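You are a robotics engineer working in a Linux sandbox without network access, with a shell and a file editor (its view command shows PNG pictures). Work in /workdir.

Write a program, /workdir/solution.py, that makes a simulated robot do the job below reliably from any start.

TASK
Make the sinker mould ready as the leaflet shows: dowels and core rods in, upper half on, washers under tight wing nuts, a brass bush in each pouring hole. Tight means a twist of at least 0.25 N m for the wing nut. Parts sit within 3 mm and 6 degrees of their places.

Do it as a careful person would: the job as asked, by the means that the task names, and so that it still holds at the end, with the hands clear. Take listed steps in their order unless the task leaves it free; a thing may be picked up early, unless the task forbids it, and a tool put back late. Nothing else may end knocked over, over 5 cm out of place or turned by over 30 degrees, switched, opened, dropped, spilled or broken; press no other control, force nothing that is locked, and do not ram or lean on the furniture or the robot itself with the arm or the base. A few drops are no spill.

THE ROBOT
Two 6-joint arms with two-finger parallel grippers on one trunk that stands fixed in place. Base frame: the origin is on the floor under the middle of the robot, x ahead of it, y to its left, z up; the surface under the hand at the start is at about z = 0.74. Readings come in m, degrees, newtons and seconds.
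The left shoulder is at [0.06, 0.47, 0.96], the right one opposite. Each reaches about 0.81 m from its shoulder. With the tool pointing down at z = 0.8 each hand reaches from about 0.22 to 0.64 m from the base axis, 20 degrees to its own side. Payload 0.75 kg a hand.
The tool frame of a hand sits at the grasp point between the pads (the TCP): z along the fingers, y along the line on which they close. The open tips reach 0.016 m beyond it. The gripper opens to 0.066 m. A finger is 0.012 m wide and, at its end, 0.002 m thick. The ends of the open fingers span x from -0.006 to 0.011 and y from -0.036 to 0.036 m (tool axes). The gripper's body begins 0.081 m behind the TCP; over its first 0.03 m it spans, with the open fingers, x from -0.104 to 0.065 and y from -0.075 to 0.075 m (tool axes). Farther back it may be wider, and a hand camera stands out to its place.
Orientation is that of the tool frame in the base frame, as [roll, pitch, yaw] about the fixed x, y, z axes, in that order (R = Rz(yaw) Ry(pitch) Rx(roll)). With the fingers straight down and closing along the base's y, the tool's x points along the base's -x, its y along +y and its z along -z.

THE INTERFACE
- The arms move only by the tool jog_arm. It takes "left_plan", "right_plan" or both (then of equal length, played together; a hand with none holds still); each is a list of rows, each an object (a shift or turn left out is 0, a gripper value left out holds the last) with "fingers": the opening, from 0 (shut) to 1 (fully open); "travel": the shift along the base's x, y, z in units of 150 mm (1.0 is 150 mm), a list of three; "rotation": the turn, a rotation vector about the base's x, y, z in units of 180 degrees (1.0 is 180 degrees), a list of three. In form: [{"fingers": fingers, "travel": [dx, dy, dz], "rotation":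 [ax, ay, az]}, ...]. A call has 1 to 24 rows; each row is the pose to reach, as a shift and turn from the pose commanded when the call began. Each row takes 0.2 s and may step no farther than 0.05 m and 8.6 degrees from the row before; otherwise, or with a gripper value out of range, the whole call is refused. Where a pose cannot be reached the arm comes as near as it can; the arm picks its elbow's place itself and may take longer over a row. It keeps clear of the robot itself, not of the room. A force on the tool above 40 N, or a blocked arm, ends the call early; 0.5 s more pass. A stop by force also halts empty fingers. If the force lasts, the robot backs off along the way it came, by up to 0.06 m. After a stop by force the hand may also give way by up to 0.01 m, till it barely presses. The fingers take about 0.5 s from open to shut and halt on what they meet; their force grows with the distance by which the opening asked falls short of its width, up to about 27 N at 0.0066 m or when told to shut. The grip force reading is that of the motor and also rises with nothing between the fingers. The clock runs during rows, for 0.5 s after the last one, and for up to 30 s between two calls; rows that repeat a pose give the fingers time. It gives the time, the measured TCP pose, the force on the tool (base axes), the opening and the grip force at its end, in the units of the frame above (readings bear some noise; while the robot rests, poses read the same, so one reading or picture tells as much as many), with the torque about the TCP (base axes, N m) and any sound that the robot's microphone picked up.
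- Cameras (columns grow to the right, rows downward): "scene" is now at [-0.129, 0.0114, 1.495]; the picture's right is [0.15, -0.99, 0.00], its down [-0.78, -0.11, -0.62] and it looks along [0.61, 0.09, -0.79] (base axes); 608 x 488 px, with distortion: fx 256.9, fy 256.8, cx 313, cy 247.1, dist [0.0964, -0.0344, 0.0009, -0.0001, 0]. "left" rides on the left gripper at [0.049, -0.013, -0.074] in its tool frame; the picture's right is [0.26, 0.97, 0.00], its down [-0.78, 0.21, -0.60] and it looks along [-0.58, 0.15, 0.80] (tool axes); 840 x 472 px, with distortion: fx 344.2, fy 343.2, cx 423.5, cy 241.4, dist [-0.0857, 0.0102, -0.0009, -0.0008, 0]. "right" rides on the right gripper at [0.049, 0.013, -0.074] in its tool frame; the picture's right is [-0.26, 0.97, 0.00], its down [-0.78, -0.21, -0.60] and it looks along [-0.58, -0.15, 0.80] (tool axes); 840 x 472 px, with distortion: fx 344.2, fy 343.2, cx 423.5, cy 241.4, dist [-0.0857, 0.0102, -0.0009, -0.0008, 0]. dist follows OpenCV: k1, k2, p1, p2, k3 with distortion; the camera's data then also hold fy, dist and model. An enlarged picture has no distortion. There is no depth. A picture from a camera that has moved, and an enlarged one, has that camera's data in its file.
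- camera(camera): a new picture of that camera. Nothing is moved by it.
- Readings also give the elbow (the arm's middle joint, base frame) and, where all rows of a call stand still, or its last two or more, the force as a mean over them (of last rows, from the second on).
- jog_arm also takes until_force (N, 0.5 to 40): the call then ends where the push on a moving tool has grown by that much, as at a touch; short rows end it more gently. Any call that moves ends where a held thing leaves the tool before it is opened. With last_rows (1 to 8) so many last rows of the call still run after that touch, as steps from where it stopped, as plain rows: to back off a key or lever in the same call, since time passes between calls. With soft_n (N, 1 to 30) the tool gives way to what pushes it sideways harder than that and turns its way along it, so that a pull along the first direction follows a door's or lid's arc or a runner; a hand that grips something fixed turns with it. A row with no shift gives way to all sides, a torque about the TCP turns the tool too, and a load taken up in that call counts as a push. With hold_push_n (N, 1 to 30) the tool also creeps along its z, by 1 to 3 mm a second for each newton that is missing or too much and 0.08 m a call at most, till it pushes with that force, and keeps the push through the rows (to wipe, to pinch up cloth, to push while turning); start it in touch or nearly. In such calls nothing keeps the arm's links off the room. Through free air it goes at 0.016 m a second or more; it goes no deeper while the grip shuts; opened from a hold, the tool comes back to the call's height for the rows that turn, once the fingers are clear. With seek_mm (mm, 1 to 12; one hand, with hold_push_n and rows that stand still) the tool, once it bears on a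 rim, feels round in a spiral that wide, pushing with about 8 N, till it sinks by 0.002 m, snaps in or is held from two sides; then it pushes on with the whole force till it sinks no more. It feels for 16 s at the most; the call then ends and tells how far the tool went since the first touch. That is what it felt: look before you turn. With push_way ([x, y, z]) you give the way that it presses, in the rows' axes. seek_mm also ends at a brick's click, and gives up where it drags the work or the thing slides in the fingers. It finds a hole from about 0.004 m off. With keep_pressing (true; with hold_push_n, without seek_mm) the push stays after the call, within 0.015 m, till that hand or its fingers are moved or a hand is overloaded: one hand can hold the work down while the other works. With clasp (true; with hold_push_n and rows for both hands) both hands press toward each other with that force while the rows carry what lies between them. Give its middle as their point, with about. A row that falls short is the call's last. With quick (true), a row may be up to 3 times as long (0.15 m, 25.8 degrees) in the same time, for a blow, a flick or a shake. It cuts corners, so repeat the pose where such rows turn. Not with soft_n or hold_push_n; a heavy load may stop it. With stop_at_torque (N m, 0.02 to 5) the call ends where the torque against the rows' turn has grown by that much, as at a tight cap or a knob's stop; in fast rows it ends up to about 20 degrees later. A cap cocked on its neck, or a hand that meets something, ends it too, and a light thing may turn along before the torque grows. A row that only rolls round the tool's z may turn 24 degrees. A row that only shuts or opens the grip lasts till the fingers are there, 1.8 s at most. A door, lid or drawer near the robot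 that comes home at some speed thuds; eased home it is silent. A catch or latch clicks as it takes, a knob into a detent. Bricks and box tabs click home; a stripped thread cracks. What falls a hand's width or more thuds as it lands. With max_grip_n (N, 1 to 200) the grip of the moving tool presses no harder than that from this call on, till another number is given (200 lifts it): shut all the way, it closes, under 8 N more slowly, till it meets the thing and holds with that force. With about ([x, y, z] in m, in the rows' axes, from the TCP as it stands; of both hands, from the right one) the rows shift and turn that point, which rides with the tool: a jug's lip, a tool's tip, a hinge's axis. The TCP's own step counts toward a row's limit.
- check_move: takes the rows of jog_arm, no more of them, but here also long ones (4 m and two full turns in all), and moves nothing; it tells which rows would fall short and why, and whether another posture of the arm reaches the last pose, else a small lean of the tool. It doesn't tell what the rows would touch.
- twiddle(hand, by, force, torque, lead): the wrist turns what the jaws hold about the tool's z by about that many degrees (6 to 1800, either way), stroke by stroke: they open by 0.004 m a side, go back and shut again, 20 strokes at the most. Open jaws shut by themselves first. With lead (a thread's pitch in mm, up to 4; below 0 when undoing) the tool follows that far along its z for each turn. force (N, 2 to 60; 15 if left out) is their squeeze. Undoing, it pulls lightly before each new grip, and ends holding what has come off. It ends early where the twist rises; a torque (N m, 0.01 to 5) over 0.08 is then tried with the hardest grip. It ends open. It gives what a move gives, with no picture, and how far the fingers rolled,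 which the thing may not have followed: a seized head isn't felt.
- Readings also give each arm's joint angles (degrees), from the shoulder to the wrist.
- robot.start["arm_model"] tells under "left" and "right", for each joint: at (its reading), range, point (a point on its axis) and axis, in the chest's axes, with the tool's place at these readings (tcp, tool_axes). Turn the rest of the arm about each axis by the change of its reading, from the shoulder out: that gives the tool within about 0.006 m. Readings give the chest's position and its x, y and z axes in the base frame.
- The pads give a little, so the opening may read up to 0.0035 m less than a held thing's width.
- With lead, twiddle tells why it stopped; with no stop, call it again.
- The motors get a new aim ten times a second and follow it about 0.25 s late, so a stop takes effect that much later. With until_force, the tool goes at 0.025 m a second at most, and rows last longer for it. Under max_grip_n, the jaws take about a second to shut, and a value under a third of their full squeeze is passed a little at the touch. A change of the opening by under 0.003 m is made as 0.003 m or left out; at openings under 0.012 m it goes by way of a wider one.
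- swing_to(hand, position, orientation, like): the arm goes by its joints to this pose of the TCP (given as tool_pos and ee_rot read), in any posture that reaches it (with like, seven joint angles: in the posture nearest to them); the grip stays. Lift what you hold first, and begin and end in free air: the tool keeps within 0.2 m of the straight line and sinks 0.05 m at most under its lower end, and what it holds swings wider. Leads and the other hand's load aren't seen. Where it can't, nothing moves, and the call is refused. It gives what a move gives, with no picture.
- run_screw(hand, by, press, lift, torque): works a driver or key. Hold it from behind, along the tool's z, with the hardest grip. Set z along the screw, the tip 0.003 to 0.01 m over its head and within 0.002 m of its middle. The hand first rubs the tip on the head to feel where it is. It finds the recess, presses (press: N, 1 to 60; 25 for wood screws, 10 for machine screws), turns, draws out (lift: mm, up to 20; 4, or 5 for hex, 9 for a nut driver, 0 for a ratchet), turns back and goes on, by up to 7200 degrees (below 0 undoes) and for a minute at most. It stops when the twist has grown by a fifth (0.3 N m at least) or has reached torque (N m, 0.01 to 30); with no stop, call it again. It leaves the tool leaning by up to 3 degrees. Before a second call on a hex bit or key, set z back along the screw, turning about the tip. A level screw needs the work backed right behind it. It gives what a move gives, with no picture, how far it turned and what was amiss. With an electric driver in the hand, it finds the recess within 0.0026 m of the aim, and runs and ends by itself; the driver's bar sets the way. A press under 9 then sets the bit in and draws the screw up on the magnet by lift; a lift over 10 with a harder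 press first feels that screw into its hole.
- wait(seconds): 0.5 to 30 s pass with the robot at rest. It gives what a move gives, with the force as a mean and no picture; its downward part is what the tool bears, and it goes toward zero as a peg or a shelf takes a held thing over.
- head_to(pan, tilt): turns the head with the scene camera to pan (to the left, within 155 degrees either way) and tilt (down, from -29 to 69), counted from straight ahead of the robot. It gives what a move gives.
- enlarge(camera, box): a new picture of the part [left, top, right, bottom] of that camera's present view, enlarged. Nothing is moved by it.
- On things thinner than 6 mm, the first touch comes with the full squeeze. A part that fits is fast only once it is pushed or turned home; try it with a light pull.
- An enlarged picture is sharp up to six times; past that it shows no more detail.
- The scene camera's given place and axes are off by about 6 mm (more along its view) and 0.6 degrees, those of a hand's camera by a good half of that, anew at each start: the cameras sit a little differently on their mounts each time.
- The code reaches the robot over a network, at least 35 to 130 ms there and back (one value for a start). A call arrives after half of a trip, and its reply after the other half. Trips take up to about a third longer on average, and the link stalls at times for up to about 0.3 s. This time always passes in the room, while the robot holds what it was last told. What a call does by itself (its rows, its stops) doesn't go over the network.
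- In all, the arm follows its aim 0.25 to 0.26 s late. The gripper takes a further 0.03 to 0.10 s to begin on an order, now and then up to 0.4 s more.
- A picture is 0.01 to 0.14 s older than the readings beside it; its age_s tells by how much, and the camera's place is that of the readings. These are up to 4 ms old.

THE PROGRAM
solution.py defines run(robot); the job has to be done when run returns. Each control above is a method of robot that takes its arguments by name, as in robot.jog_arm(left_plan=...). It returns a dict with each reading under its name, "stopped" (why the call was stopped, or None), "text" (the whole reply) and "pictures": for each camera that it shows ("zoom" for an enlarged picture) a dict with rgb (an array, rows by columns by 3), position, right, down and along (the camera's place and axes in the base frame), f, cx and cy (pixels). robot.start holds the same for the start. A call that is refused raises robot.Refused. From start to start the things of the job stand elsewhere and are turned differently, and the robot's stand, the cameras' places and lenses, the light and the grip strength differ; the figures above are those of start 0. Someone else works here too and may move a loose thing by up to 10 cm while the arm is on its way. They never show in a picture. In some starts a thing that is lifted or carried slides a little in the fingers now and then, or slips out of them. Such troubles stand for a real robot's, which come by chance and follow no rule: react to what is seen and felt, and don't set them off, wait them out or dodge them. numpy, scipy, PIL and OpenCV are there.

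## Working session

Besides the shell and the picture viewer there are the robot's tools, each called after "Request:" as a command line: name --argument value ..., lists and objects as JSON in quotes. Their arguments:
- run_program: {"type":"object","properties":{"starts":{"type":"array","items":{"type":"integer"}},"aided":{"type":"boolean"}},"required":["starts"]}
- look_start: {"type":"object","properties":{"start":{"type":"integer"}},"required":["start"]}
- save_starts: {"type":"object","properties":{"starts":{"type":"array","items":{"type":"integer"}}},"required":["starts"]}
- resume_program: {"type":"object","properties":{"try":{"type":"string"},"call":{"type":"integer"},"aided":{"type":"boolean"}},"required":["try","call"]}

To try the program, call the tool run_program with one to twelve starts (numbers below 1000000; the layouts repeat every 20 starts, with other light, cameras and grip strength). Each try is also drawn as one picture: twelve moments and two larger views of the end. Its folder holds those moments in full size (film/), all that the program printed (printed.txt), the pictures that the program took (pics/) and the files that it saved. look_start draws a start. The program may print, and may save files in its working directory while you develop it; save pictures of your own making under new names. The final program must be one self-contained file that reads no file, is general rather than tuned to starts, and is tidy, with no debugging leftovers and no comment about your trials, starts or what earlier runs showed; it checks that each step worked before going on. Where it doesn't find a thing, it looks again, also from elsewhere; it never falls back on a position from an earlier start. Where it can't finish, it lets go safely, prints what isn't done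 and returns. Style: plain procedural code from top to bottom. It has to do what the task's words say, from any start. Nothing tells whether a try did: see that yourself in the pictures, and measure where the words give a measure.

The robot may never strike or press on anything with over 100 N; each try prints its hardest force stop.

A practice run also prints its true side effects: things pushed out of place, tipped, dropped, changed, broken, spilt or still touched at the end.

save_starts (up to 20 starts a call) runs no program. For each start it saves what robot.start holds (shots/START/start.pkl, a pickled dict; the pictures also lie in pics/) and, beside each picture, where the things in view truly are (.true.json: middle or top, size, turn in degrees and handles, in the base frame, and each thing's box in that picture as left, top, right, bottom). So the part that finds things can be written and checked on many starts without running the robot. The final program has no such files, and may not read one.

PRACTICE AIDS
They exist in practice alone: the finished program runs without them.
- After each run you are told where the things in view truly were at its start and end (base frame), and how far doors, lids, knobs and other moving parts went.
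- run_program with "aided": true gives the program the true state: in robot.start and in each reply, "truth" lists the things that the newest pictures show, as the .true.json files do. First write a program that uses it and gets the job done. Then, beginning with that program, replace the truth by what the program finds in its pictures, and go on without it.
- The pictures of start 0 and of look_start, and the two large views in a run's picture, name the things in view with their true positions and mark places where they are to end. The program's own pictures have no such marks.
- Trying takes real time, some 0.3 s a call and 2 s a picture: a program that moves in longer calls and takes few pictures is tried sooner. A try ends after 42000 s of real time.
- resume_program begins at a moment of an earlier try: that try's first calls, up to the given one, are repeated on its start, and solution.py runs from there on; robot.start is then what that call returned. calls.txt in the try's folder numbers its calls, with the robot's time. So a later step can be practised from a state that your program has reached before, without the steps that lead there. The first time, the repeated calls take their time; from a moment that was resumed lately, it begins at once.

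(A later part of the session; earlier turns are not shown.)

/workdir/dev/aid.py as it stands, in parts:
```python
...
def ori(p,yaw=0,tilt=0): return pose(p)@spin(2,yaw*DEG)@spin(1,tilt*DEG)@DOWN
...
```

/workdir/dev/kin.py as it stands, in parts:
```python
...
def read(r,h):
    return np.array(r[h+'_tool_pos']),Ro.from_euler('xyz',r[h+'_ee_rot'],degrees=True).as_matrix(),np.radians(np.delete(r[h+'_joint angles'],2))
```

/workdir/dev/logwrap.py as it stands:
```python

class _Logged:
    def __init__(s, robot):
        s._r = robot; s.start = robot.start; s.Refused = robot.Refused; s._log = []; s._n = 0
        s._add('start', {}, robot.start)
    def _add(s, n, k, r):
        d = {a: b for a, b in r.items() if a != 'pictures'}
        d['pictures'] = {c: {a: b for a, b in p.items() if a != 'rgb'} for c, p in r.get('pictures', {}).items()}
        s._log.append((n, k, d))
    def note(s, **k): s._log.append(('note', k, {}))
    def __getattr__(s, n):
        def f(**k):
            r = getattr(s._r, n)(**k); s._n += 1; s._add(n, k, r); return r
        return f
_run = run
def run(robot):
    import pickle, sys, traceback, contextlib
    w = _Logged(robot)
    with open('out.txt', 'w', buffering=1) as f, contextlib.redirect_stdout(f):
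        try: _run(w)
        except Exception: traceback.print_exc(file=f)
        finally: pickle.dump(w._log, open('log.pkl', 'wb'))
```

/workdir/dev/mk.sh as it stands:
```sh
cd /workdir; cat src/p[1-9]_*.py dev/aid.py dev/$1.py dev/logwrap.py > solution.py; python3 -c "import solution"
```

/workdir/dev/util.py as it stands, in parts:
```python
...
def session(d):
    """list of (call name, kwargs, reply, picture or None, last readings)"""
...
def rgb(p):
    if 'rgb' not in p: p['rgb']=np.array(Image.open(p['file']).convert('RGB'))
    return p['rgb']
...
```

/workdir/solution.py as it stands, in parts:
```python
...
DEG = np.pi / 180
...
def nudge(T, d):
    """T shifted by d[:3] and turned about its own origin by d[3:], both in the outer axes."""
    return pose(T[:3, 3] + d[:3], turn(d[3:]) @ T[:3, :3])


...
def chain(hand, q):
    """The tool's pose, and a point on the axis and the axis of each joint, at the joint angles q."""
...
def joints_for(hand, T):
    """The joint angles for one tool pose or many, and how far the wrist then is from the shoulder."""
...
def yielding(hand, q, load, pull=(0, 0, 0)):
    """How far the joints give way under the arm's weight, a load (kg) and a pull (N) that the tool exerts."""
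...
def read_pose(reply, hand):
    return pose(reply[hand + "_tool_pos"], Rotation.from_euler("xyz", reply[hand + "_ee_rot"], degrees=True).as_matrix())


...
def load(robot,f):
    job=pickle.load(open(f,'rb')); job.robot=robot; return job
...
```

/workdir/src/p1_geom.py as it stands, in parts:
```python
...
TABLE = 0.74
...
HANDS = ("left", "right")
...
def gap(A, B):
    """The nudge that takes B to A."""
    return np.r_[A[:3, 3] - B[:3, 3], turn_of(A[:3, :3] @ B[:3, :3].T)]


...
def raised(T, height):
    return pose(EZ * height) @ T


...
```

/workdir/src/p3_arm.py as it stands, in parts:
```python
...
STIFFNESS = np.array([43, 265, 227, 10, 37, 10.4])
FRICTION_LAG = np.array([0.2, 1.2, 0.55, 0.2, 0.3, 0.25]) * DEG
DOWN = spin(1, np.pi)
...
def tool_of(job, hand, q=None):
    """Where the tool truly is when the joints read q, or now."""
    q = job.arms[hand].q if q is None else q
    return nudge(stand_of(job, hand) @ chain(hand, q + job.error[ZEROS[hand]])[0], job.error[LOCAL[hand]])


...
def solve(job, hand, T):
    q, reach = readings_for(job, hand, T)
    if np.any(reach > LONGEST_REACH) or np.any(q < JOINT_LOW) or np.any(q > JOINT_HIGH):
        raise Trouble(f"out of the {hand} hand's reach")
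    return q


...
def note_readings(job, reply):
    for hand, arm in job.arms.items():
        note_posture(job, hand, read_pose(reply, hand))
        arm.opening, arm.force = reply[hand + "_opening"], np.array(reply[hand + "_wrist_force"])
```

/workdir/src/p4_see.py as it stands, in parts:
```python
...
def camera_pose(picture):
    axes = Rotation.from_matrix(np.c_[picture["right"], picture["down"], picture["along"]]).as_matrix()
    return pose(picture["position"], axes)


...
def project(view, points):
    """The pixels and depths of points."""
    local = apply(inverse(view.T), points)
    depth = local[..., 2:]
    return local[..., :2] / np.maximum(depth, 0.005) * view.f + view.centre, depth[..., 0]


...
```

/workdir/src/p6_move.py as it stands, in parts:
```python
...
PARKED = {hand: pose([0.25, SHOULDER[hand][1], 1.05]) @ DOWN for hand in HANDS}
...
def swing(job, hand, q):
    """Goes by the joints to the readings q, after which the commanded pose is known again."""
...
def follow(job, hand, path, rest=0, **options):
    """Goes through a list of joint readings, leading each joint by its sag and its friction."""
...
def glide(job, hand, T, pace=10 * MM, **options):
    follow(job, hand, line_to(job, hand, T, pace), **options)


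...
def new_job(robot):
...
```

View /workdir/runs/012_start0/film.png

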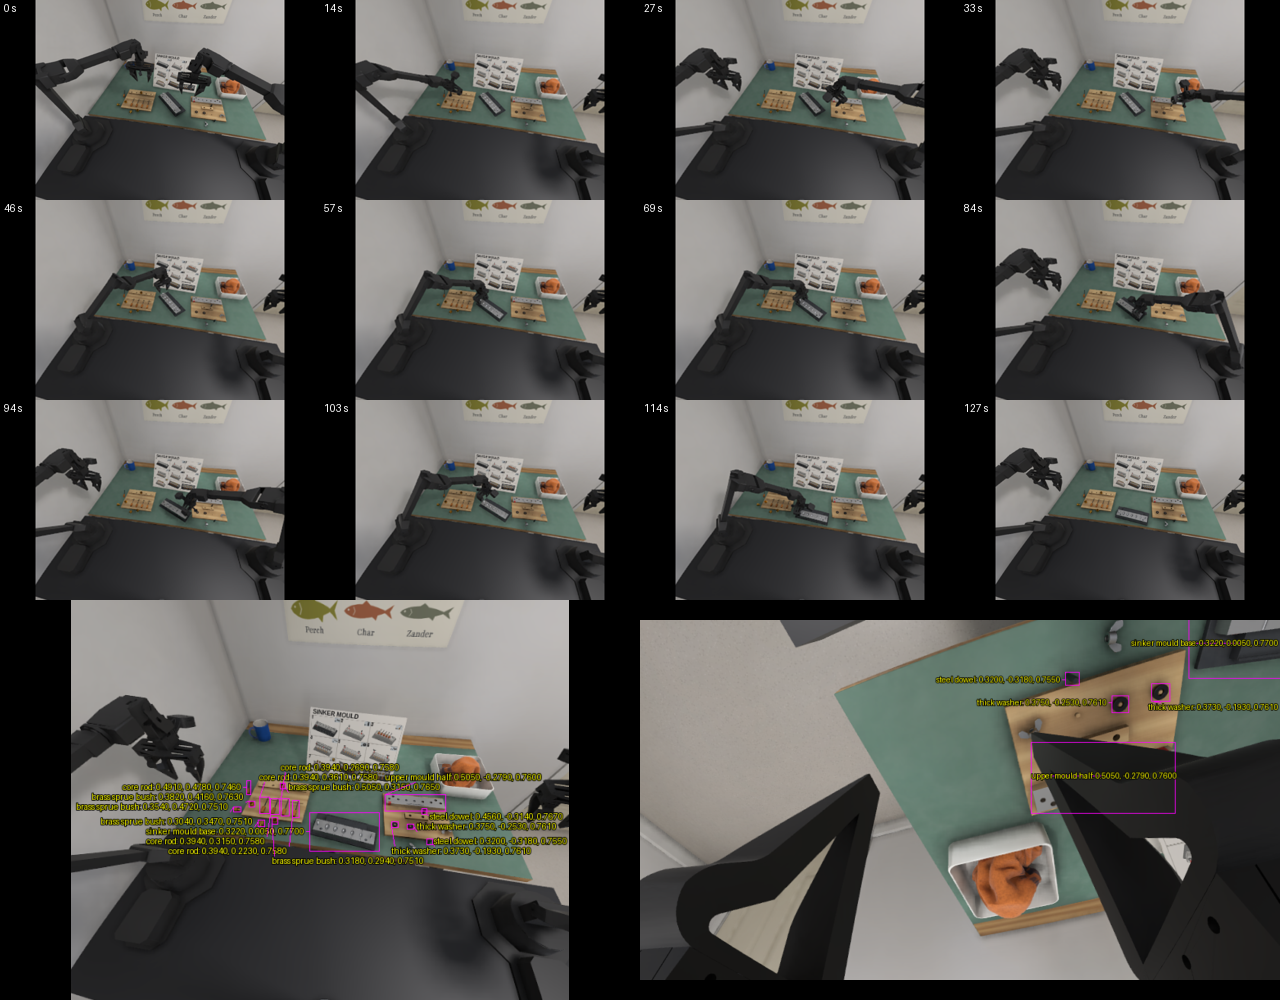

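```bash
cd /workdir; cat > /tmp/a.py <<'E'
import sys,pickle; sys.path.insert(0,'/workdir')
from solution import *
job=pickle.load(open('runs/011_start0/cal.pkl','rb')); L=pickle.load(open('runs/011_start0/log.pkl','rb'))
h='left'; C=chain(h,job.arms[h].aim)[0]; q0=job.arms[h].q; a0=job.arms[h].aim
for i,(n,k,r) in enumerate(L[25:25+48]):
    if n!='jog_arm' or 'left_plan' not in k: continue
    row=k['left_plan'][-1]; C=nudge(C,np.r_[np.array(row['travel'])*.15,np.array(row['rotation'])*np.pi])
    a=joints_for(h,C)[0]; q=joints_for(h,read_pose(r,h))[0]
    if len(k['left_plan'])==2: print('  da',(a-a0)/DEG,'dq',(q-q0)/DEG,'lag',(a-q-yielding(h,q,0))/DEG)
    else: print(len(k['left_plan']),' '*88,'lag',(a-q-yielding(h,q,0))/DEG)
    q0,a0=q,a
print(L[30][2]['text'])
E
python3 /tmp/a.py
```

```text
20                                                                                          lag [-0.1   1.46 -0.77 -0.29  0.09  0.24]
  da [-4.04  7.16 -6.28 -1.71  0.04 11.93] dq [-4.    7.12 -6.26 -1.8  -0.02 12.02] lag [-0.13  1.61 -0.8  -0.17  0.14  0.15]
6                                                                                          lag [-0.04  1.11  0.79 -0.12 -0.57 -0.07]
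  da [ 0.36  0.17  0.54  0.35 -0.81 -0.29] dq [ 0.2  -0.05  1.08 -0.   -1.46 -0.15] lag [ 0.12  1.34  0.25  0.23  0.09 -0.21]
  da [-0.32  0.5  -0.95  0.06  0.28  0.55] dq [-0.12  0.43 -0.41  0.16  0.03  0.07] lag [-0.08  1.42 -0.28  0.12  0.33  0.27]
  da [ 0.32  0.07  0.88 -0.38  0.09  0.07] dq [-0.02  0.2   0.04 -0.05  0.21  0.15] lag [ 0.26  1.29  0.55 -0.21  0.22  0.19]
  da [ 0.1  -2.38  0.11 -0.05 -0.57 -0.47] dq [ 0.18  0.    0.   -0.15 -0.04 -0.29] lag [ 0.19 -1.09  0.66 -0.12 -0.32  0.01]
  da [-0.42  2.2   0.38  0.36 -0.6   0.55] dq [-0.19  0.08  0.16  0.12 -0.4   0.17] lag [-0.04  1.03  0.89  0.12 -0.52  0.4 ]
4                                                                                          lag [ 0.02 -1.32 -0.49  0.22  0.36  0.11]
20                                                                                          lag [ 0.22 -1.52  0.72  0.17 -0.36 -0.11]
6                                                                                          lag [ 0.14 -1.18  0.27  0.12  0.04 -0.36]
5                                                                                          lag [-0.05  1.04  0.45 -0.04 -0.27  0.13]
  da [-0.36  0.22  0.14  0.31 -0.59 -0.01] dq [-0.3   0.24  0.1   0.31 -0.41 -0.08] lag [-0.11  1.03  0.48 -0.04 -0.45  0.19]
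  da [ 0.32  0.39  0.27 -0.37 -0.8   0.18] dq [ 0.08  0.5   0.27 -0.46 -0.91  0.22] lag [ 0.12  0.92  0.49  0.05 -0.34  0.15]
  da [-0.32 -2.    0.    0.32  0.69 -0.39] dq [ 0.02 -0.03  0.3  -0.02 -0.07 -0.13] lag [-0.21 -1.04  0.19  0.38  0.42 -0.11]
  da [-0.05 -0.08 -0.92  0.22  0.18  0.4 ] dq [-0.16 -0.03 -0.5   0.34  0.55  0.09] lag [-0.1  -1.1  -0.23  0.26  0.05  0.2 ]
  da [ 0.37  2.41  1.1  -0.59 -1.28  0.11] dq [ 0.1   0.15  0.56 -0.13 -1.14  0.18] lag [ 0.17  1.16  0.31 -0.2  -0.08  0.13]
4                                                                                          lag [ 0.08 -1.13 -0.54  0.07  0.45 -0.25]
15                                                                                          lag [-0.08  0.97 -0.18 -0.03 -0.5   0.51]
6                                                                                          lag [ 0.1   0.85  0.88 -0.23 -0.68  0.3 ]
  da [-0.36 -1.83  0.59 -0.04 -0.97  0.07] dq [-0.07 -0.09  0.68 -0.2  -0.96  0.36] lag [-0.19 -0.9   0.79 -0.07 -0.69  0.01]
  da [-0.02  2.27  0.16  0.38 -0.6  -0.48] dq [-0.11  0.51  0.25  0.18 -0.52 -0.17] lag [-0.09  0.87  0.69  0.13 -0.78 -0.3 ]
  da [ 0.35 -1.93 -1.23 -0.32 -0.08 -0.1 ] dq [ 0.13  0.04 -0.48 -0.07 -0.38 -0.34] lag [ 0.12 -1.1  -0.05 -0.12 -0.48 -0.06]
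  da [-0.32 -0.14  0.88  0.32  1.02  0.5 ] dq [-0.12 -0.01  0.2   0.24  0.65  0.16] lag [-0.09 -1.23  0.63 -0.04 -0.11  0.28]
  da [ 0.32  2.41  0.42 -0.33 -1.06  0.1 ] dq [ 0.13 -0.04  0.84 -0.25 -1.39  0.4 ] lag [ 0.11  1.21  0.21 -0.12  0.22 -0.02]
4                                                                                          lag [-0.07 -1.39 -0.32  0.1   0.36 -0.04]
17                                                                                          lag [-0.25  1.02 -0.4   0.03  0.19 -0.55]
6                                                                                          lag [-0.15  1.22  0.14  0.06  0.04 -0.05]
  da [ 0.36  0.34 -0.73  0.33 -0.24 -0.39] dq [ 0.19  0.54 -0.38  0.05  0.18 -0.22] lag [ 0.03  1.03 -0.21  0.34 -0.37 -0.21]
  da [-0.32  0.14  1.13  0.15 -0.99  0.46] dq [-0.13  0.31 -0.02  0.42 -0.63  0.11] lag [-0.16  0.86  0.94  0.06 -0.73  0.15]
  da [ 0.   -2.    0.5  -0.49 -0.36 -0.4 ] dq [-0.06  0.01  0.88 -0.49 -0.78 -0.03] lag [-0.1  -1.15  0.55  0.07 -0.32 -0.22]
  da [ 0.32 -0.19 -1.37  0.32  0.97 -0.02] dq [ 0.14 -0.05 -0.49  0.19  0.25 -0.3 ] lag [ 0.08 -1.29 -0.33  0.2   0.41  0.05]
  da [-0.32  2.45  1.12  0.01 -1.05  0.49] dq [-0.13  0.02  0.4   0.17 -0.53  0.14] lag [-0.11  1.14  0.39  0.03 -0.11  0.4 ]
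4                                                                                          lag [-0.05 -1.59 -0.1   0.07  0.13  0.18]
20                                                                                          lag [ 0.13 -1.53  0.77  0.18 -0.52  0.53]
11                                                                                          lag [ 0.21 -1.27  0.35 -0.11 -0.16  0.71]
5                                                                                          lag [ 0.15  1.07  0.5   0.07 -0.55 -0.06]
  da [-0.36  0.25  0.17  0.06 -0.82 -0.09] dq [-0.15  0.32  0.21  0.23 -1.03 -0.14] lag [-0.05  1.    0.46 -0.1  -0.33 -0.01]
  da [ 0.32  0.32  0.18  0.02 -0.35 -0.23] dq [ 0.21  0.26  0.24 -0.15 -0.47 -0.01] lag [ 0.07  1.07  0.39  0.08 -0.2  -0.23]
  da [-0.32  0.07 -0.9   0.17  0.57 -0.22] dq [-0.1   0.19 -0.36  0.03  0.27 -0.07] lag [-0.16  0.95 -0.15  0.22  0.09 -0.38]
  da [ 0.   -2.03  0.88  0.14 -0.48 -0.15] dq [-0.09  0.01  0.01  0.3  -0.03 -0.48] lag [-0.07 -1.09  0.71  0.06 -0.36 -0.05]
  da [ 0.32  2.32  0.47  0.04 -0.68  0.29] dq [ 0.12  0.26  0.71 -0.   -0.9   0.36] lag [ 0.13  0.97  0.48  0.11 -0.14 -0.12]
4                                                                                          lag [ 0.02 -1.58 -0.25 -0.43  0.12  0.62]
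20                                                                                          lag [ 0.04 -1.3  -0.24 -0.07  0.24 -0.59]
10                                                                                          lag [ 0.27 -1.31 -0.13 -0.41  0.18  0.  ]
6                                                                                          lag [ 0.15  1.24  0.33 -0.1  -0.28 -0.14]
  da [-0.36  0.41  0.03  0.39 -0.6   0.39] dq [-0.15  0.73  0.04  0.39 -0.46  0.02] lag [-0.05  0.93  0.32 -0.11 -0.42  0.24]
  da [ 0.32  0.05  0.23 -0.29 -0.75 -0.46] dq [ 0.19  0.05  0.06 -0.24 -0.71  0.1 ] lag [ 0.08  0.93  0.49 -0.15 -0.46 -0.32]
time: 52.2
left_tool_pos: [0.396, 0.0835, 0.8543]
left_ee_rot: [179.5, 20.8, 13.6]
left_wrist_force: [0.7, -1.2, 3.2]
left_moment: [-0.04, -0.16, 0.01]
left_opening: 0.0661
left_finger_force: 0.1
left_joint angles: [42.3, 46.4, 0.0, 59.6, 17.4, 85.8, -127.1]
left_elbow: [0.2511, 0.2958, 1.1238]
right_tool_pos: [0.2479, -0.4698, 1.0484]
right_ee_rot: [179.9, -0.4, 180.0]
right_wrist_force: [4.9, 0.8, 0.5]
right_moment: [-0.02, -0.14, -0.02]
right_opening: 0.0661
right_finger_force: 0.1
right_joint angles: [0.0, -32.5, 0.0, 121.9, 0.1, 91.0, -0.1]
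right_elbow: [-0.0512, -0.47, 1.2451]
left joints allow a turn about the tool's z of: [40.0, -300.0]
chest position: [0.0001, -0.0, 0.9601]
chest axes: [[1.0, 0.0, 0.0], [0.0, 1.0, 0.0], [0.0, 0.0, 1.0]]
head pan, tilt: [8.4, 51.9]
```

```bash
cd /workdir; cat > dev/e3.py <<'E'
FRICTION_LAG[:]=np.array([.11,1.1,.45,.1,.25,.15])*DEG
def jswing(job,hand,aim):
    arm=job.arms[hand]; T=chain(hand,aim)[0]
    angles = Rotation.from_matrix(T[:3, :3]).as_euler("xyz", degrees=True)
    like = np.insert(aim / DEG * ([1] * 6 if hand == "right" else [-1, 1, 1, -1, 1, -1]), 2, 0)
    q0=arm.q
    r=job.robot.swing_to(hand=hand, position=list(T[:3, 3]), orientation=list(angles), like=list(like)); note_readings(job,r)
    if V: print('  t',r['time'],'da',(aim-arm.aim)/DEG,'dq',(arm.q-q0)/DEG,'lag',(aim-arm.q-yielding(hand,arm.q,0))/DEG)
    arm.aim=aim
def creep2(job,hand,T):
    arm=job.arms[hand]; q=solve(job,hand,T); change=q-arm.q
    way=np.where(np.abs(change)>.02*DEG,np.sign(change),arm.way); arm.way=way
    jswing(job,hand,q+yielding(hand,q,0)+way*FRICTION_LAG)
def run(robot):
    global V
    job=load(robot,'/workdir/runs/011_start0/cal.pkl')
    rng=np.random.default_rng(0); h='left'; E=[]
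    while len(E)<6:
        V=len(E)<4
        T=ori([rng.uniform(.3,.45),rng.uniform(0,.3),.85],rng.uniform(-180,180),rng.uniform(-20,20))
        try: q=solve(job,h,raised(T,.045)); solve(job,h,T)
        except Trouble: continue
        if q[4]<.4 or abs(q[5])>2.5: continue
        follow(job,h,[q]); e=[]
        for z in (.012,.008,.004,.004,.004,0):
            creep2(job,h,raised(T,z)); e.append(gap(tool_of(job,h),raised(T,z))[:3])
        E.append(e); print((np.array(e)*1e3).round(1).tolist()); glide(job,h,raised(T,.045),pace=.02)
    print(np.sqrt((np.array(E)**2).mean(0))*1e3)
E
bash dev/mk.sh e3
```

```text
(no output)
```

Request:
resume_program --try "011_start0" --call 24

```text
start 0: the program ran to its end; ended at 114 s after 52 calls; force stops 0; side effects: none; picture: runs/013_start0/film.png
truly, at the start (base frame, m): sinker mould base middle [0.445, 0.026, 0.77], turned 43.0 degrees; core rod middle [0.491, 0.478, 0.746], turned 18.0 degrees; brass sprue bush middle [0.304, 0.347, 0.751], turned -91.0 degrees; core rod middle [0.394, 0.361, 0.758], turned -90.0 degrees; brass sprue bush middle [0.354, 0.472, 0.751], turned -179.0 degrees; core rod middle [0.394, 0.315, 0.758], turned -90.0 degrees; brass sprue bush middle [0.505, 0.315, 0.765], turned -90.0 degrees; core rod middle [0.394, 0.269, 0.758], turned -90.0 degrees; brass sprue bush middle [0.382, 0.416, 0.763], turned -97.0 degrees; core rod middle [0.394, 0.223, 0.758], turned -90.0 degrees; brass sprue bush middle [0.318, 0.294, 0.751], turned -61.0 degrees; upper mould half middle [0.505, -0.275, 0.76], turned -90.0 degrees; steel dowel middle [0.32, -0.318, 0.755], turned 95.0 degrees; thick washer middle [0.375, -0.185, 0.761], turned -90.0 degrees; steel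 dowel middle [0.455, -0.308, 0.767], turned 59.0 degrees; thick washer middle [0.375, -0.245, 0.761], turned -90.0 degrees
truly, at the end (base frame, m): sinker mould base middle [0.445, 0.026, 0.77], turned 43.0 degrees; core rod middle [0.491, 0.478, 0.746], turned 18.0 degrees; brass sprue bush middle [0.304, 0.347, 0.751], turned -91.0 degrees; core rod middle [0.394, 0.361, 0.758], turned -90.0 degrees; brass sprue bush middle [0.354, 0.472, 0.751], turned -179.0 degrees; core rod middle [0.394, 0.315, 0.758], turned -90.0 degrees; brass sprue bush middle [0.505, 0.315, 0.765], turned -90.0 degrees; core rod middle [0.394, 0.269, 0.758], turned -90.0 degrees; brass sprue bush middle [0.382, 0.416, 0.763], turned -97.0 degrees; core rod middle [0.394, 0.223, 0.758], turned -90.0 degrees; brass sprue bush middle [0.318, 0.294, 0.751], turned -61.0 degrees; upper mould half middle [0.505, -0.275, 0.76], turned -90.0 degrees; steel dowel middle [0.32, -0.318, 0.755], turned 95.0 degrees; thick washer middle [0.375, -0.185, 0.761], turned -90.0 degrees; steel dowel middle [0.455, -0.308, 0.767], turned 59.0 degrees; thick washer middle [0.375, -0.245, 0.761], turned -90.0 degrees
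```

```bash
cd /workdir; cat runs/013_start0/out.txt | cut -c1-170
```

```text
  t 48.3 da [ 0.23  1.78  3.98 -0.02 -5.18  1.36] dq [ 0.15  2.22  2.49 -0.36 -4.61  1.93] lag [ 0.02  1.13  0.75  0.11 -0.51 -0.08]
  t 49.1 da [-0.22  0.26  0.3   0.19 -0.54 -0.14] dq [-0.03  0.05  0.65  0.1  -0.85 -0.01] lag [-0.16  1.33  0.41  0.19 -0.2  -0.21]
  t 49.8 da [ 0.    0.27  0.28 -0.01 -0.53  0.45] dq [-0.01  0.26  0.22  0.01 -0.6   0.13] lag [-0.15  1.34  0.47  0.18 -0.13  0.11]
  t 50.6 da [-0.  -0.   0.  -0.   0.5 -0.3] dq [ 0.01  0.1   0.32 -0.03 -0.09 -0.05] lag [-0.16  1.25  0.15  0.2   0.46 -0.14]
  t 51.4 da [-0.  -0.  -0.9 -0.  -0.   0. ] dq [-0.08  0.15 -0.73  0.12  0.52 -0.35] lag [-0.08  1.1  -0.02  0.09 -0.05  0.21]
  t 52.2 da [ 0.22  0.27  1.17 -0.21 -1.02  0.45] dq [ 0.04  0.49 -0.08 -0.06 -0.29  0.54] lag [ 0.1   0.88  1.23 -0.07 -0.79  0.12]
[[0.6, -0.4, 1.9], [0.5, -0.2, 2.0], [0.8, -0.6, 2.3], [-0.2, 0.3, -0.0], [0.5, -0.8, 2.1], [1.0, -1.0, 1.8]]
  t 61.0 da [ 0.01  5.1   2.4  -0.55 -5.26  1.2 ] dq [ 0.19  2.78  2.21 -0.65 -4.92  0.86] lag [ 0.02  1.15  0.43 -0.   -0.38  0.06]
  t 61.8 da [-0.22  0.38  0.24  0.15 -0.62  0.11] dq [-0.01  0.46  0.33 -0.08 -0.79  0.06] lag [-0.18  1.08  0.35  0.23 -0.21  0.12]
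  t 62.6 da [ 0.    0.39  0.23 -0.05 -0.62  0.11] dq [ 0.01  0.38  0.27 -0.06 -0.63  0.14] lag [-0.19  1.09  0.31  0.24 -0.2   0.09]
  t 63.3 da [ 0.  -0.  -0.9  0.   0.5 -0.3] dq [ 0.02  0.28 -0.37 -0.04  0.39  0.12] lag [-0.21  0.82 -0.21  0.28 -0.09 -0.33]
  t 64.2 da [ 0.  -2.2  0.9  0.  -0.5  0. ] dq [-0.08 -0.01  0.04  0.26 -0.22 -0.29] lag [-0.13 -1.37  0.65  0.02 -0.36 -0.04]
  t 65.0 da [ 0.    2.6   0.22 -0.25 -0.62  0.41] dq [-0.04  0.08  0.62 -0.16 -1.    0.16] lag [-0.09  1.15  0.25 -0.06  0.02  0.22]
[[-0.3, 0.4, 0.4], [-0.4, 0.3, -0.6], [-0.5, 0.4, -0.6], [-0.1, 0.1, -0.9], [0.4, 0.2, -1.2], [-0.3, -0.1, -0.6]]
  t 71.0 da [ 0.24  2.47  3.45 -0.27 -5.04  0.18] dq [ 0.04  2.62  2.22 -0.02 -4.54  0.27] lag [ 0.12  1.01  0.71 -0.25 -0.64  0.16]
  t 71.8 da [ 0.    0.33  0.26 -0.01 -0.59  0.02] dq [-0.01  0.34  0.34  0.   -0.82  0.12] lag [ 0.13  1.01  0.63 -0.26 -0.41  0.07]
  t 72.6 da [ 0.    0.34  0.25 -0.01 -0.59 -0.28] dq [ 0.07  0.44  0.15 -0.29 -0.42  0.03] lag [ 0.07  0.92  0.73  0.02 -0.59 -0.24]
  t 73.4 da [-0.22 -2.2   0.    0.2   0.    0.  ] dq [ 0.01 -0.    0.49  0.08 -0.55 -0.1 ] lag [-0.17 -1.28  0.23  0.14 -0.03 -0.14]
  t 74.2 da [-0.  -0.  -0.9 -0.   0.5  0. ] dq [-0.06 -0.04 -0.57  0.11  0.55 -0.15] lag [-0.1  -1.24 -0.1   0.02 -0.08  0.  ]
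  t 75.0 da [ 0.    2.55  1.14 -0.21 -1.09  0.32] dq [-0.03  0.24  0.49 -0.26 -0.81  0.53] lag [-0.06  1.07  0.55  0.08 -0.36 -0.2 ]
[[0.2, 0.3, 0.5], [0.4, 0.0, 0.1], [0.1, -0.1, -0.3], [-0.4, 0.8, -2.6], [0.6, -0.3, 0.4], [-0.5, -0.8, 0.2]]
  t 81.4 da [ 0.02  2.36  3.5  -0.2  -5.46  0.82] dq [-0.01  2.29  2.72 -0.24 -5.04  0.14] lag [-0.11  1.19  0.44 -0.02 -0.32  0.13]
  t 82.2 da [ 0.    0.32  0.26  0.17 -0.58  0.06] dq [ 0.01  0.27  0.38 -0.05 -0.62  0.3 ] lag [-0.12  1.25  0.32  0.2  -0.27 -0.1 ]
  t 82.9 da [ 0.    0.33  0.25 -0.03 -0.58 -0.24] dq [-0.02  0.49 -0.02  0.07 -0.43 -0.  ] lag [-0.1   1.09  0.59  0.09 -0.43 -0.33]
  t 83.7 da [-0. -0.  0. -0.  0.  0.] dq [-0.    0.    0.06 -0.   -0.06  0.  ] lag [-0.09  1.09  0.53  0.1  -0.36 -0.34]
  t 84.5 da [-0. -0.  0. -0.  0.  0.] dq [ 0.   -0.01  0.09 -0.   -0.07  0.01] lag [-0.1   1.1   0.44  0.1  -0.29 -0.35]
  t 85.3 da [ 0.    0.33  0.24 -0.23 -0.57  0.06] dq [-0.    0.37  0.12 -0.17 -0.49 -0.27] lag [-0.09  1.07  0.55  0.04 -0.37 -0.02]
[[-0.3, -0.0, 0.8], [-0.5, 0.3, 0.7], [-0.0, -0.2, 0.6], [-0.1, -0.1, 0.3], [-0.2, 0.1, -0.0], [-0.5, -0.4, 0.2]]
[[0.1, 0.7, 0.2], [0.5, -0.2, 0.6], [-0.1, 0.4, -0.1], [0.3, -0.1, 0.0], [-0.1, -0.1, -0.5], [0.2, 0.3, -0.2]]
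[[0.4, 0.3, 0.5], [-0.3, 0.5, -1.0], [0.2, 0.1, -0.1], [-0.7, 0.7, -1.6], [0.3, -0.1, -0.0], [0.0, 0.0, -0.2]]
[[0.33 0.41 0.92]
 [0.43 0.3  1.  ]
 [0.41 0.34 0.99]
 [0.38 0.45 1.29]
 [0.39 0.36 1.  ]
 [0.52 0.57 0.81]]
```

```bash
cd /workdir; cat dev/ba2.py; sed -n 1,40p dev/ba.py | cut -c1-220; python3 - <<'E'
import pickle
d=pickle.load(open('/workdir/data/s0/ba.pkl','rb')); print(type(d), [type(x) for x in d] if not isinstance(d,dict) else d.keys())
E
ls runs/003_start4/pics | head -5; ls data/s0/pics | head -30
```

```text
# per start: fit cameras and bodies, leave the reduced normal equations for the dimensions
from ba import *
from fing import dforms
import os
names=[k for k in D if k not in('bl_hx','nb_t','rb_t','w_i','stud_z')]
def prior(b):
    z=1e-5 if b['kind'] in('base','nut board','rod board') else .0004
    xy=.01 if 'board' in b['kind'] else .0004
    return np.diag([1/xy,1/xy,1/z,1/.0001,1/.0001,1/(.02 if 'board' in b['kind'] else .005)])**2
def one(s,sigs):
    F,dF=dforms(forms,D,names); V,B=setup(s); f=f'/workdir/data/s{s}/ba.pkl'
    if os.path.exists(f):
        S=pickle.load(open(f,'rb'))
        for v,T in zip(V,S['V']): v['T']=T
        for b,T in zip(B,S['B']): b['T']=T
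    else:
        for cam in('scene','left','right'):
            for v in V:
                if v['camera']!=cam: continue
                for sp,sr in ([(.006,.01)] if cam=='scene' else [(.008,.05),(.004,.015)]): v['T']=nudge(v['T'],coarse(v,B,F,sp,sr))
                v.pop('edges',0)
    nb=6*len(B)
    for sig in sigs:
        n=nb+len(names); HH=np.zeros((n,n)); gg=np.zeros(n)
        for v in V:
            H,g,v['sup'],v['tot']=measure(v,B,F,sig,dF); H[:6,:6]+=np.diag([1/.01]*3+[1/.03]*3)**2
            Hi=np.linalg.inv(H[:6,:6]); v['sol']=(Hi,H[:6,6:],g[:6]); v['H']=H[:6,:6]
            if v['sup']>.45*v['tot']: HH+=H[6:,6:]-H[6:,:6]@Hi@H[:6,6:]; gg+=g[6:]-H[6:,:6]@Hi@g[:6]
        for i,b in enumerate(B):
            k=slice(6*i,6*i+6); HH[k,k]+=prior(b); gg[k]-=prior(b)@gap(b['T'],b['T0'])
        dx=np.linalg.solve(HH[:nb,:nb],gg[:nb])
        for i,b in enumerate(B): b['T']=nudge(b['T'],dx[6*i:6*i+6])
        for v in V: Hi,C,g=v['sol']; v['T']=nudge(v['T'],Hi@(g-C[:,:nb]@dx))
    K=HH[nb:,:nb]@np.linalg.inv(HH[:nb,:nb])
    pickle.dump(dict(V=[v['T'] for v in V],B=[b['T'] for b in B],kinds=[b['kind'] for b in B],H=HH[nb:,nb:]-K@HH[:nb,nb:],g=gg[nb:]-K@gg[:nb],
        info=[{k:v.get(k) for k in('camera','T0','read','mount','H','sup','tot')} for v in V]),open(f,'wb'))
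    print(s,' '.join('%d'%(10*v['sup']/(v['tot']+1e-9)) for v in V),flush=True)
if __name__=='__main__':
    if sys.argv[1]=='dims':
        H=np.eye(len(names))/1.**2;g=0
        for s in (0,1,3,9,10,11,15,18):
            S=pickle.load(open(f'/workdir/data/s{s}/ba.pkl','rb')); H=H+S['H'];g=g+S['g']
        dx=1.2*np.linalg.solve(H,g)
        for k,x in zip(names,dx): D[k]=round(float(D[k]+x),2)
        json.dump(D,open('dims.json','w')); print(np.abs(dx).max(), ' '.join(f'{k}={D[k]}' for k in D) if len(sys.argv)>2 else '')
    else: one(int(sys.argv[1]),eval(sys.argv[2]))
# offline bundle adjustment: free camera poses, body poses and dimensions
import sys,json,pickle
from util import session,rgb,montage
from dims import *
import kin
np.set_printoptions(precision=2,suppress=True,linewidth=200)
rng=np.random.default_rng(0)
def finger(s):
    m=np.array([1,s,1])
    tip=np.array([(-1.3,0,16),(8.55,0,16),(8.55,1.7,16),(-1.3,1.7,16)])
    mid=np.array([(-9.3,2.2,-7),(13.3,2.4,-7),(13.15,11.7,-7),(-9.3,11.7,-7)])
    root=2*mid-tip
    a=loft(mid*m,tip*m); 
    return shape(.7,a,loft(root*m,mid*m,trust=(0,0,0)),loft(oval(8,-49,6,18,count=12)[:,[0,2,1]]*m,oval(8,-49,28,18,count=12)[:,[0,2,1]]*m,trust=(0,0,0)),
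        loft(np.array([(-27,7,-60),(21,7,-60),(21,38,-60),(-27,38,-60)])*m,root*m,trust=(0,0,0)))
FING={s:finger(s) for s in(-1,1)}
MOUNT=pickle.load(open('/workdir/dev/mount.pkl','rb'))
def tool(r,h):
    p,R,q=kin.read(r,h); return pose(p,R)
def draw(view,items,scale=1):
    im=cv2.resize((255*(view['rgb']/255)**.75).astype(np.uint8),None,fx=scale,fy=scale,interpolation=cv2.INTER_CUBIC)
    for px,col in items:
        for u,v in (px+.5)*scale-.5: cv2.circle(im,(int(u*16),int(v*16)),12,col,-1,cv2.LINE_AA,4)
    return im
NAMES={'sinker mould base':'base','core rod':'rod','brass sprue bush':'bush','upper mould half':'upper','steel dowel':'dowel','thick washer':'washer'}
def setup(s):
    P,L=session(f'../data/s{s}')
    V=[]
    for p in P:
        if not p['zoom']: continue
        rgb(p); v=make_view(p,p['cam']); v['T0']=v['T'].copy(); v['read']=p['read']; v['file']=p['file']
        v['block']=[]
        if p['cam']!='scene':
            h=p['cam']; v['mount']=nudge(inverse(tool(p['read'],h))@v['T'],MOUNT[s,h]); v['T']=tool(p['read'],h)@v['mount']
            v['block']=[(FING[k],inverse(v['mount'])@pose([0,k*p['read'][h+'_opening']/2,0])) for k in(-1,1)]
        V.append(v)
    B=[]
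    tr=L[0][2]['truth']
    for t in tr:
        k=NAMES.get(t['name']); c=np.array(t['centre'])
<class 'dict'> dict_keys(['V', 'B', 'kinds', 'H', 'g', 'info'])
000_left.json
000_left.png
000_right.json
000_right.png
000_scene.json
000_scene.png
004_scene.json
004_scene.png
005_zoom.json
005_zoom.png
006_zoom.json
006_zoom.png
007_zoom.json
007_zoom.png
008_zoom.json
008_zoom.png
009_zoom.json
009_zoom.png
010_zoom.json
010_zoom.png
011_zoom.json
011_zoom.png
012_zoom.json
012_zoom.png
013_zoom.json
013_zoom.png
014_zoom.json
014_zoom.png
018_left.json
018_left.pngls: cannot access 'runs/003_start4/pics': No such file or directory
```

```bash
cd /workdir; for i in 004_scene 005_zoom 006_zoom 009_zoom; do python3 -c "
import json;d=json.load(open('data/s0/pics/$i.json'));print({k:v for k,v in d.items()})"; done; grep -n "enlarge" dev/exp4.py; python3 - <<'E'
import sys; sys.path.insert(0,'dev')
from util import *
P,L=session('data/s0')
for p in P[1:11]: print(np.round([p['f'],p['cx'],p['cy']],1), p['along'], rgb(p).shape)
print([k for n,k,r in L if n=='enlarge'][:10])
E
```

```text
{'position': [-0.1282, 0.0002, 1.495], 'right': [0.0024, -1.0, 0.0], 'down': [-0.7874, -0.0019, -0.6164], 'along': [0.6164, 0.0015, -0.7874], 'f': 256.9, 'cx': 313.0, 'cy': 247.1, 'fy': 256.8, 'dist': [0.0964, -0.0344, 0.0009, -0.0001, 0], 'model': 'radial', 'age_s': 0.034}
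{'position': [-0.1282, 0.0002, 1.495], 'right': [0.0024, -1.0, 0.0], 'down': [-0.7874, -0.0019, -0.6164], 'along': [0.6164, 0.0015, -0.7874], 'f': 1550.2, 'cx': 1196.8, 'cy': 128.2, 'age_s': 0.048}
{'position': [-0.1282, 0.0002, 1.495], 'right': [0.0024, -1.0, 0.0], 'down': [-0.7874, -0.0019, -0.6164], 'along': [0.6164, 0.0015, -0.7874], 'f': 1530.7, 'cx': 741.8, 'cy': 129.9, 'age_s': 0.028}
{'position': [-0.1282, 0.0002, 1.495], 'right': [0.0023, -1.0, 0.0], 'down': [-0.7874, -0.0018, -0.6164], 'along': [0.6164, 0.0014, -0.7874], 'f': 1551.8, 'cx': -596.3, 'cy': 124.5, 'age_s': 0.052}
41:        u,v=proj(sc,X)[0]; robot.enlarge(camera='scene',box=[u-51,v-41,u+51,v+41])
63:            robot.enlarge(camera=h,box=[120,0,720,337])
65:            go(h,cmd[h],hold=4,fingers=f); robot.enlarge(camera=h,box=[120,0,720,337])
[1550.2 1196.8  128.2] [ 0.6164  0.0015 -0.7874] (486, 608, 3)
[1530.7  741.8  129.9] [ 0.6164  0.0015 -0.7874] (486, 608, 3)
[1529.2  301.5  129.7] [ 0.6164  0.0014 -0.7874] (486, 608, 3)
[1530.7 -139.5  128. ] [ 0.6164  0.0014 -0.7874] (486, 608, 3)
[1551.8 -596.3  124.5] [ 0.6164  0.0014 -0.7874] (486, 608, 3)
[1544.2 1070.2  416.2] [ 0.6164  0.0014 -0.7874] (486, 608, 3)
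[1532.2  681.7  412.5] [ 0.6164  0.0014 -0.7874] (486, 608, 3)
[1530.7  301.1  410.7] [ 0.6164  0.0014 -0.7874] (486, 608, 3)
[1530.7  -80.2  411.2] [ 0.6164  0.0014 -0.7874] (486, 608, 3)
[1544.2 -469.3  413.3] [ 0.6164  0.0014 -0.7874] (486, 608, 3)
[{'camera': 'scene', 'box': [np.float64(108.747542265877), np.float64(225.58058016298526), np.float64(210.747542265877), np.float64(307.58058016298526)]}, {'camera': 'scene', 'box': [np.float64(187.07669485011155), np.float64(225.34211487440075), np.float64(289.07669485011155), np.float64(307.34211487440075)]}, {'camera': 'scene', 'box': [np.float64(262.4014126682472), np.float64(225.34393777057733), np.float64(364.4014126682472), np.float64(307.3439377705773)]}, {'camera': 'scene', 'box': [np.float64(337.8126606953653), np.float64(225.64904181217253), np.float64(439.8126606953653), np.float64(307.6490418121725)]}, {'camera': 'scene', 'box': [np.float64(416.40288492350214), np.float64(226.20667380686518), np.float64(518.4028849235021), np.float64(308.2066738068652)]}, {'camera': 'scene', 'box': [np.float64(130.62538736275746), np.float64(176.90900487709027), np.float64(232.62538736275746), np.float64(258.9090048770903)]}, {'camera': 'scene', 'box': [np.float64(197.5553649345), np.float64(177.47648334380665), np.float64(299.5553649345), np.float64(259.47648334380665)]}, {'camera': 'scene', 'box': [np.float64(262.4837807559435), np.float64(177.75347505145874), np.float64(364.4837807559435), np.float64(259.75347505145874)]}, {'camera': 'scene', 'box': [np.float64(327.477366525853), np.float64(177.6971310411357), np.float64(429.477366525853), np.float64(259.69713104113566)]}, {'camera': 'scene', 'box': [np.float64(394.60411603049704), np.float64(177.35752815085303), np.float64(496.60411603049704), np.float64(259.357528150853)]}]
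```

```bash
cd /workdir; python3 - <<'E'
import re
s=open('src/p3_arm.py').read()
s=s.replace("np.array([0.2, 1.2, 0.55, 0.2, 0.3, 0.25]) * DEG","np.array([0.11, 1.1, 0.45, 0.1, 0.25, 0.15]) * DEG")
open('src/p3_arm.py','w').write(s)
E
cat > dev/e4.py <<'E'
def run(robot):
    job=new_job(robot)
    for h in HANDS: swing(job,h,joints_for(h,PARKED[h])[0])
    robot.head_to(pan=0,tilt=52)
    p=robot.camera(camera='scene')['pictures']['scene']
    v=SimpleNamespace(T=camera_pose(p),f=p['f'],centre=np.array([p['cx'],p['cy']]))
    for x in (.37,.6):
        for y in (.52,.26,0,-.26,-.52):
            u,w=project(v,np.array([x,y,TABLE]))[0]
            robot.enlarge(camera='scene',box=[float(u-51),float(w-41),float(u+51),float(w+41)])
    for h in HANDS:
        s=1 if h=='left' else -1
        for i,(p,yaw,tilt) in enumerate([((.36,.13,.90),-s*140,0),((.40,.1,.90),-s*70,-20),((.42,.3,.88),-s*20,-30),((.42,.35,.88),s*50,15),((.40,.2,.88),s*100,0),((.33,.33,.88),s*150,0)]):
            follow(job,h,[solve(job,h,ori([p[0],s*p[1],p[2]],yaw,tilt))]); robot.enlarge(camera=h, box=[120, 0, 720, 337])
        follow(job,h,[joints_for(h,PARKED[h])[0]])
E
bash dev/mk.sh e4
```

```text
(no output)
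```

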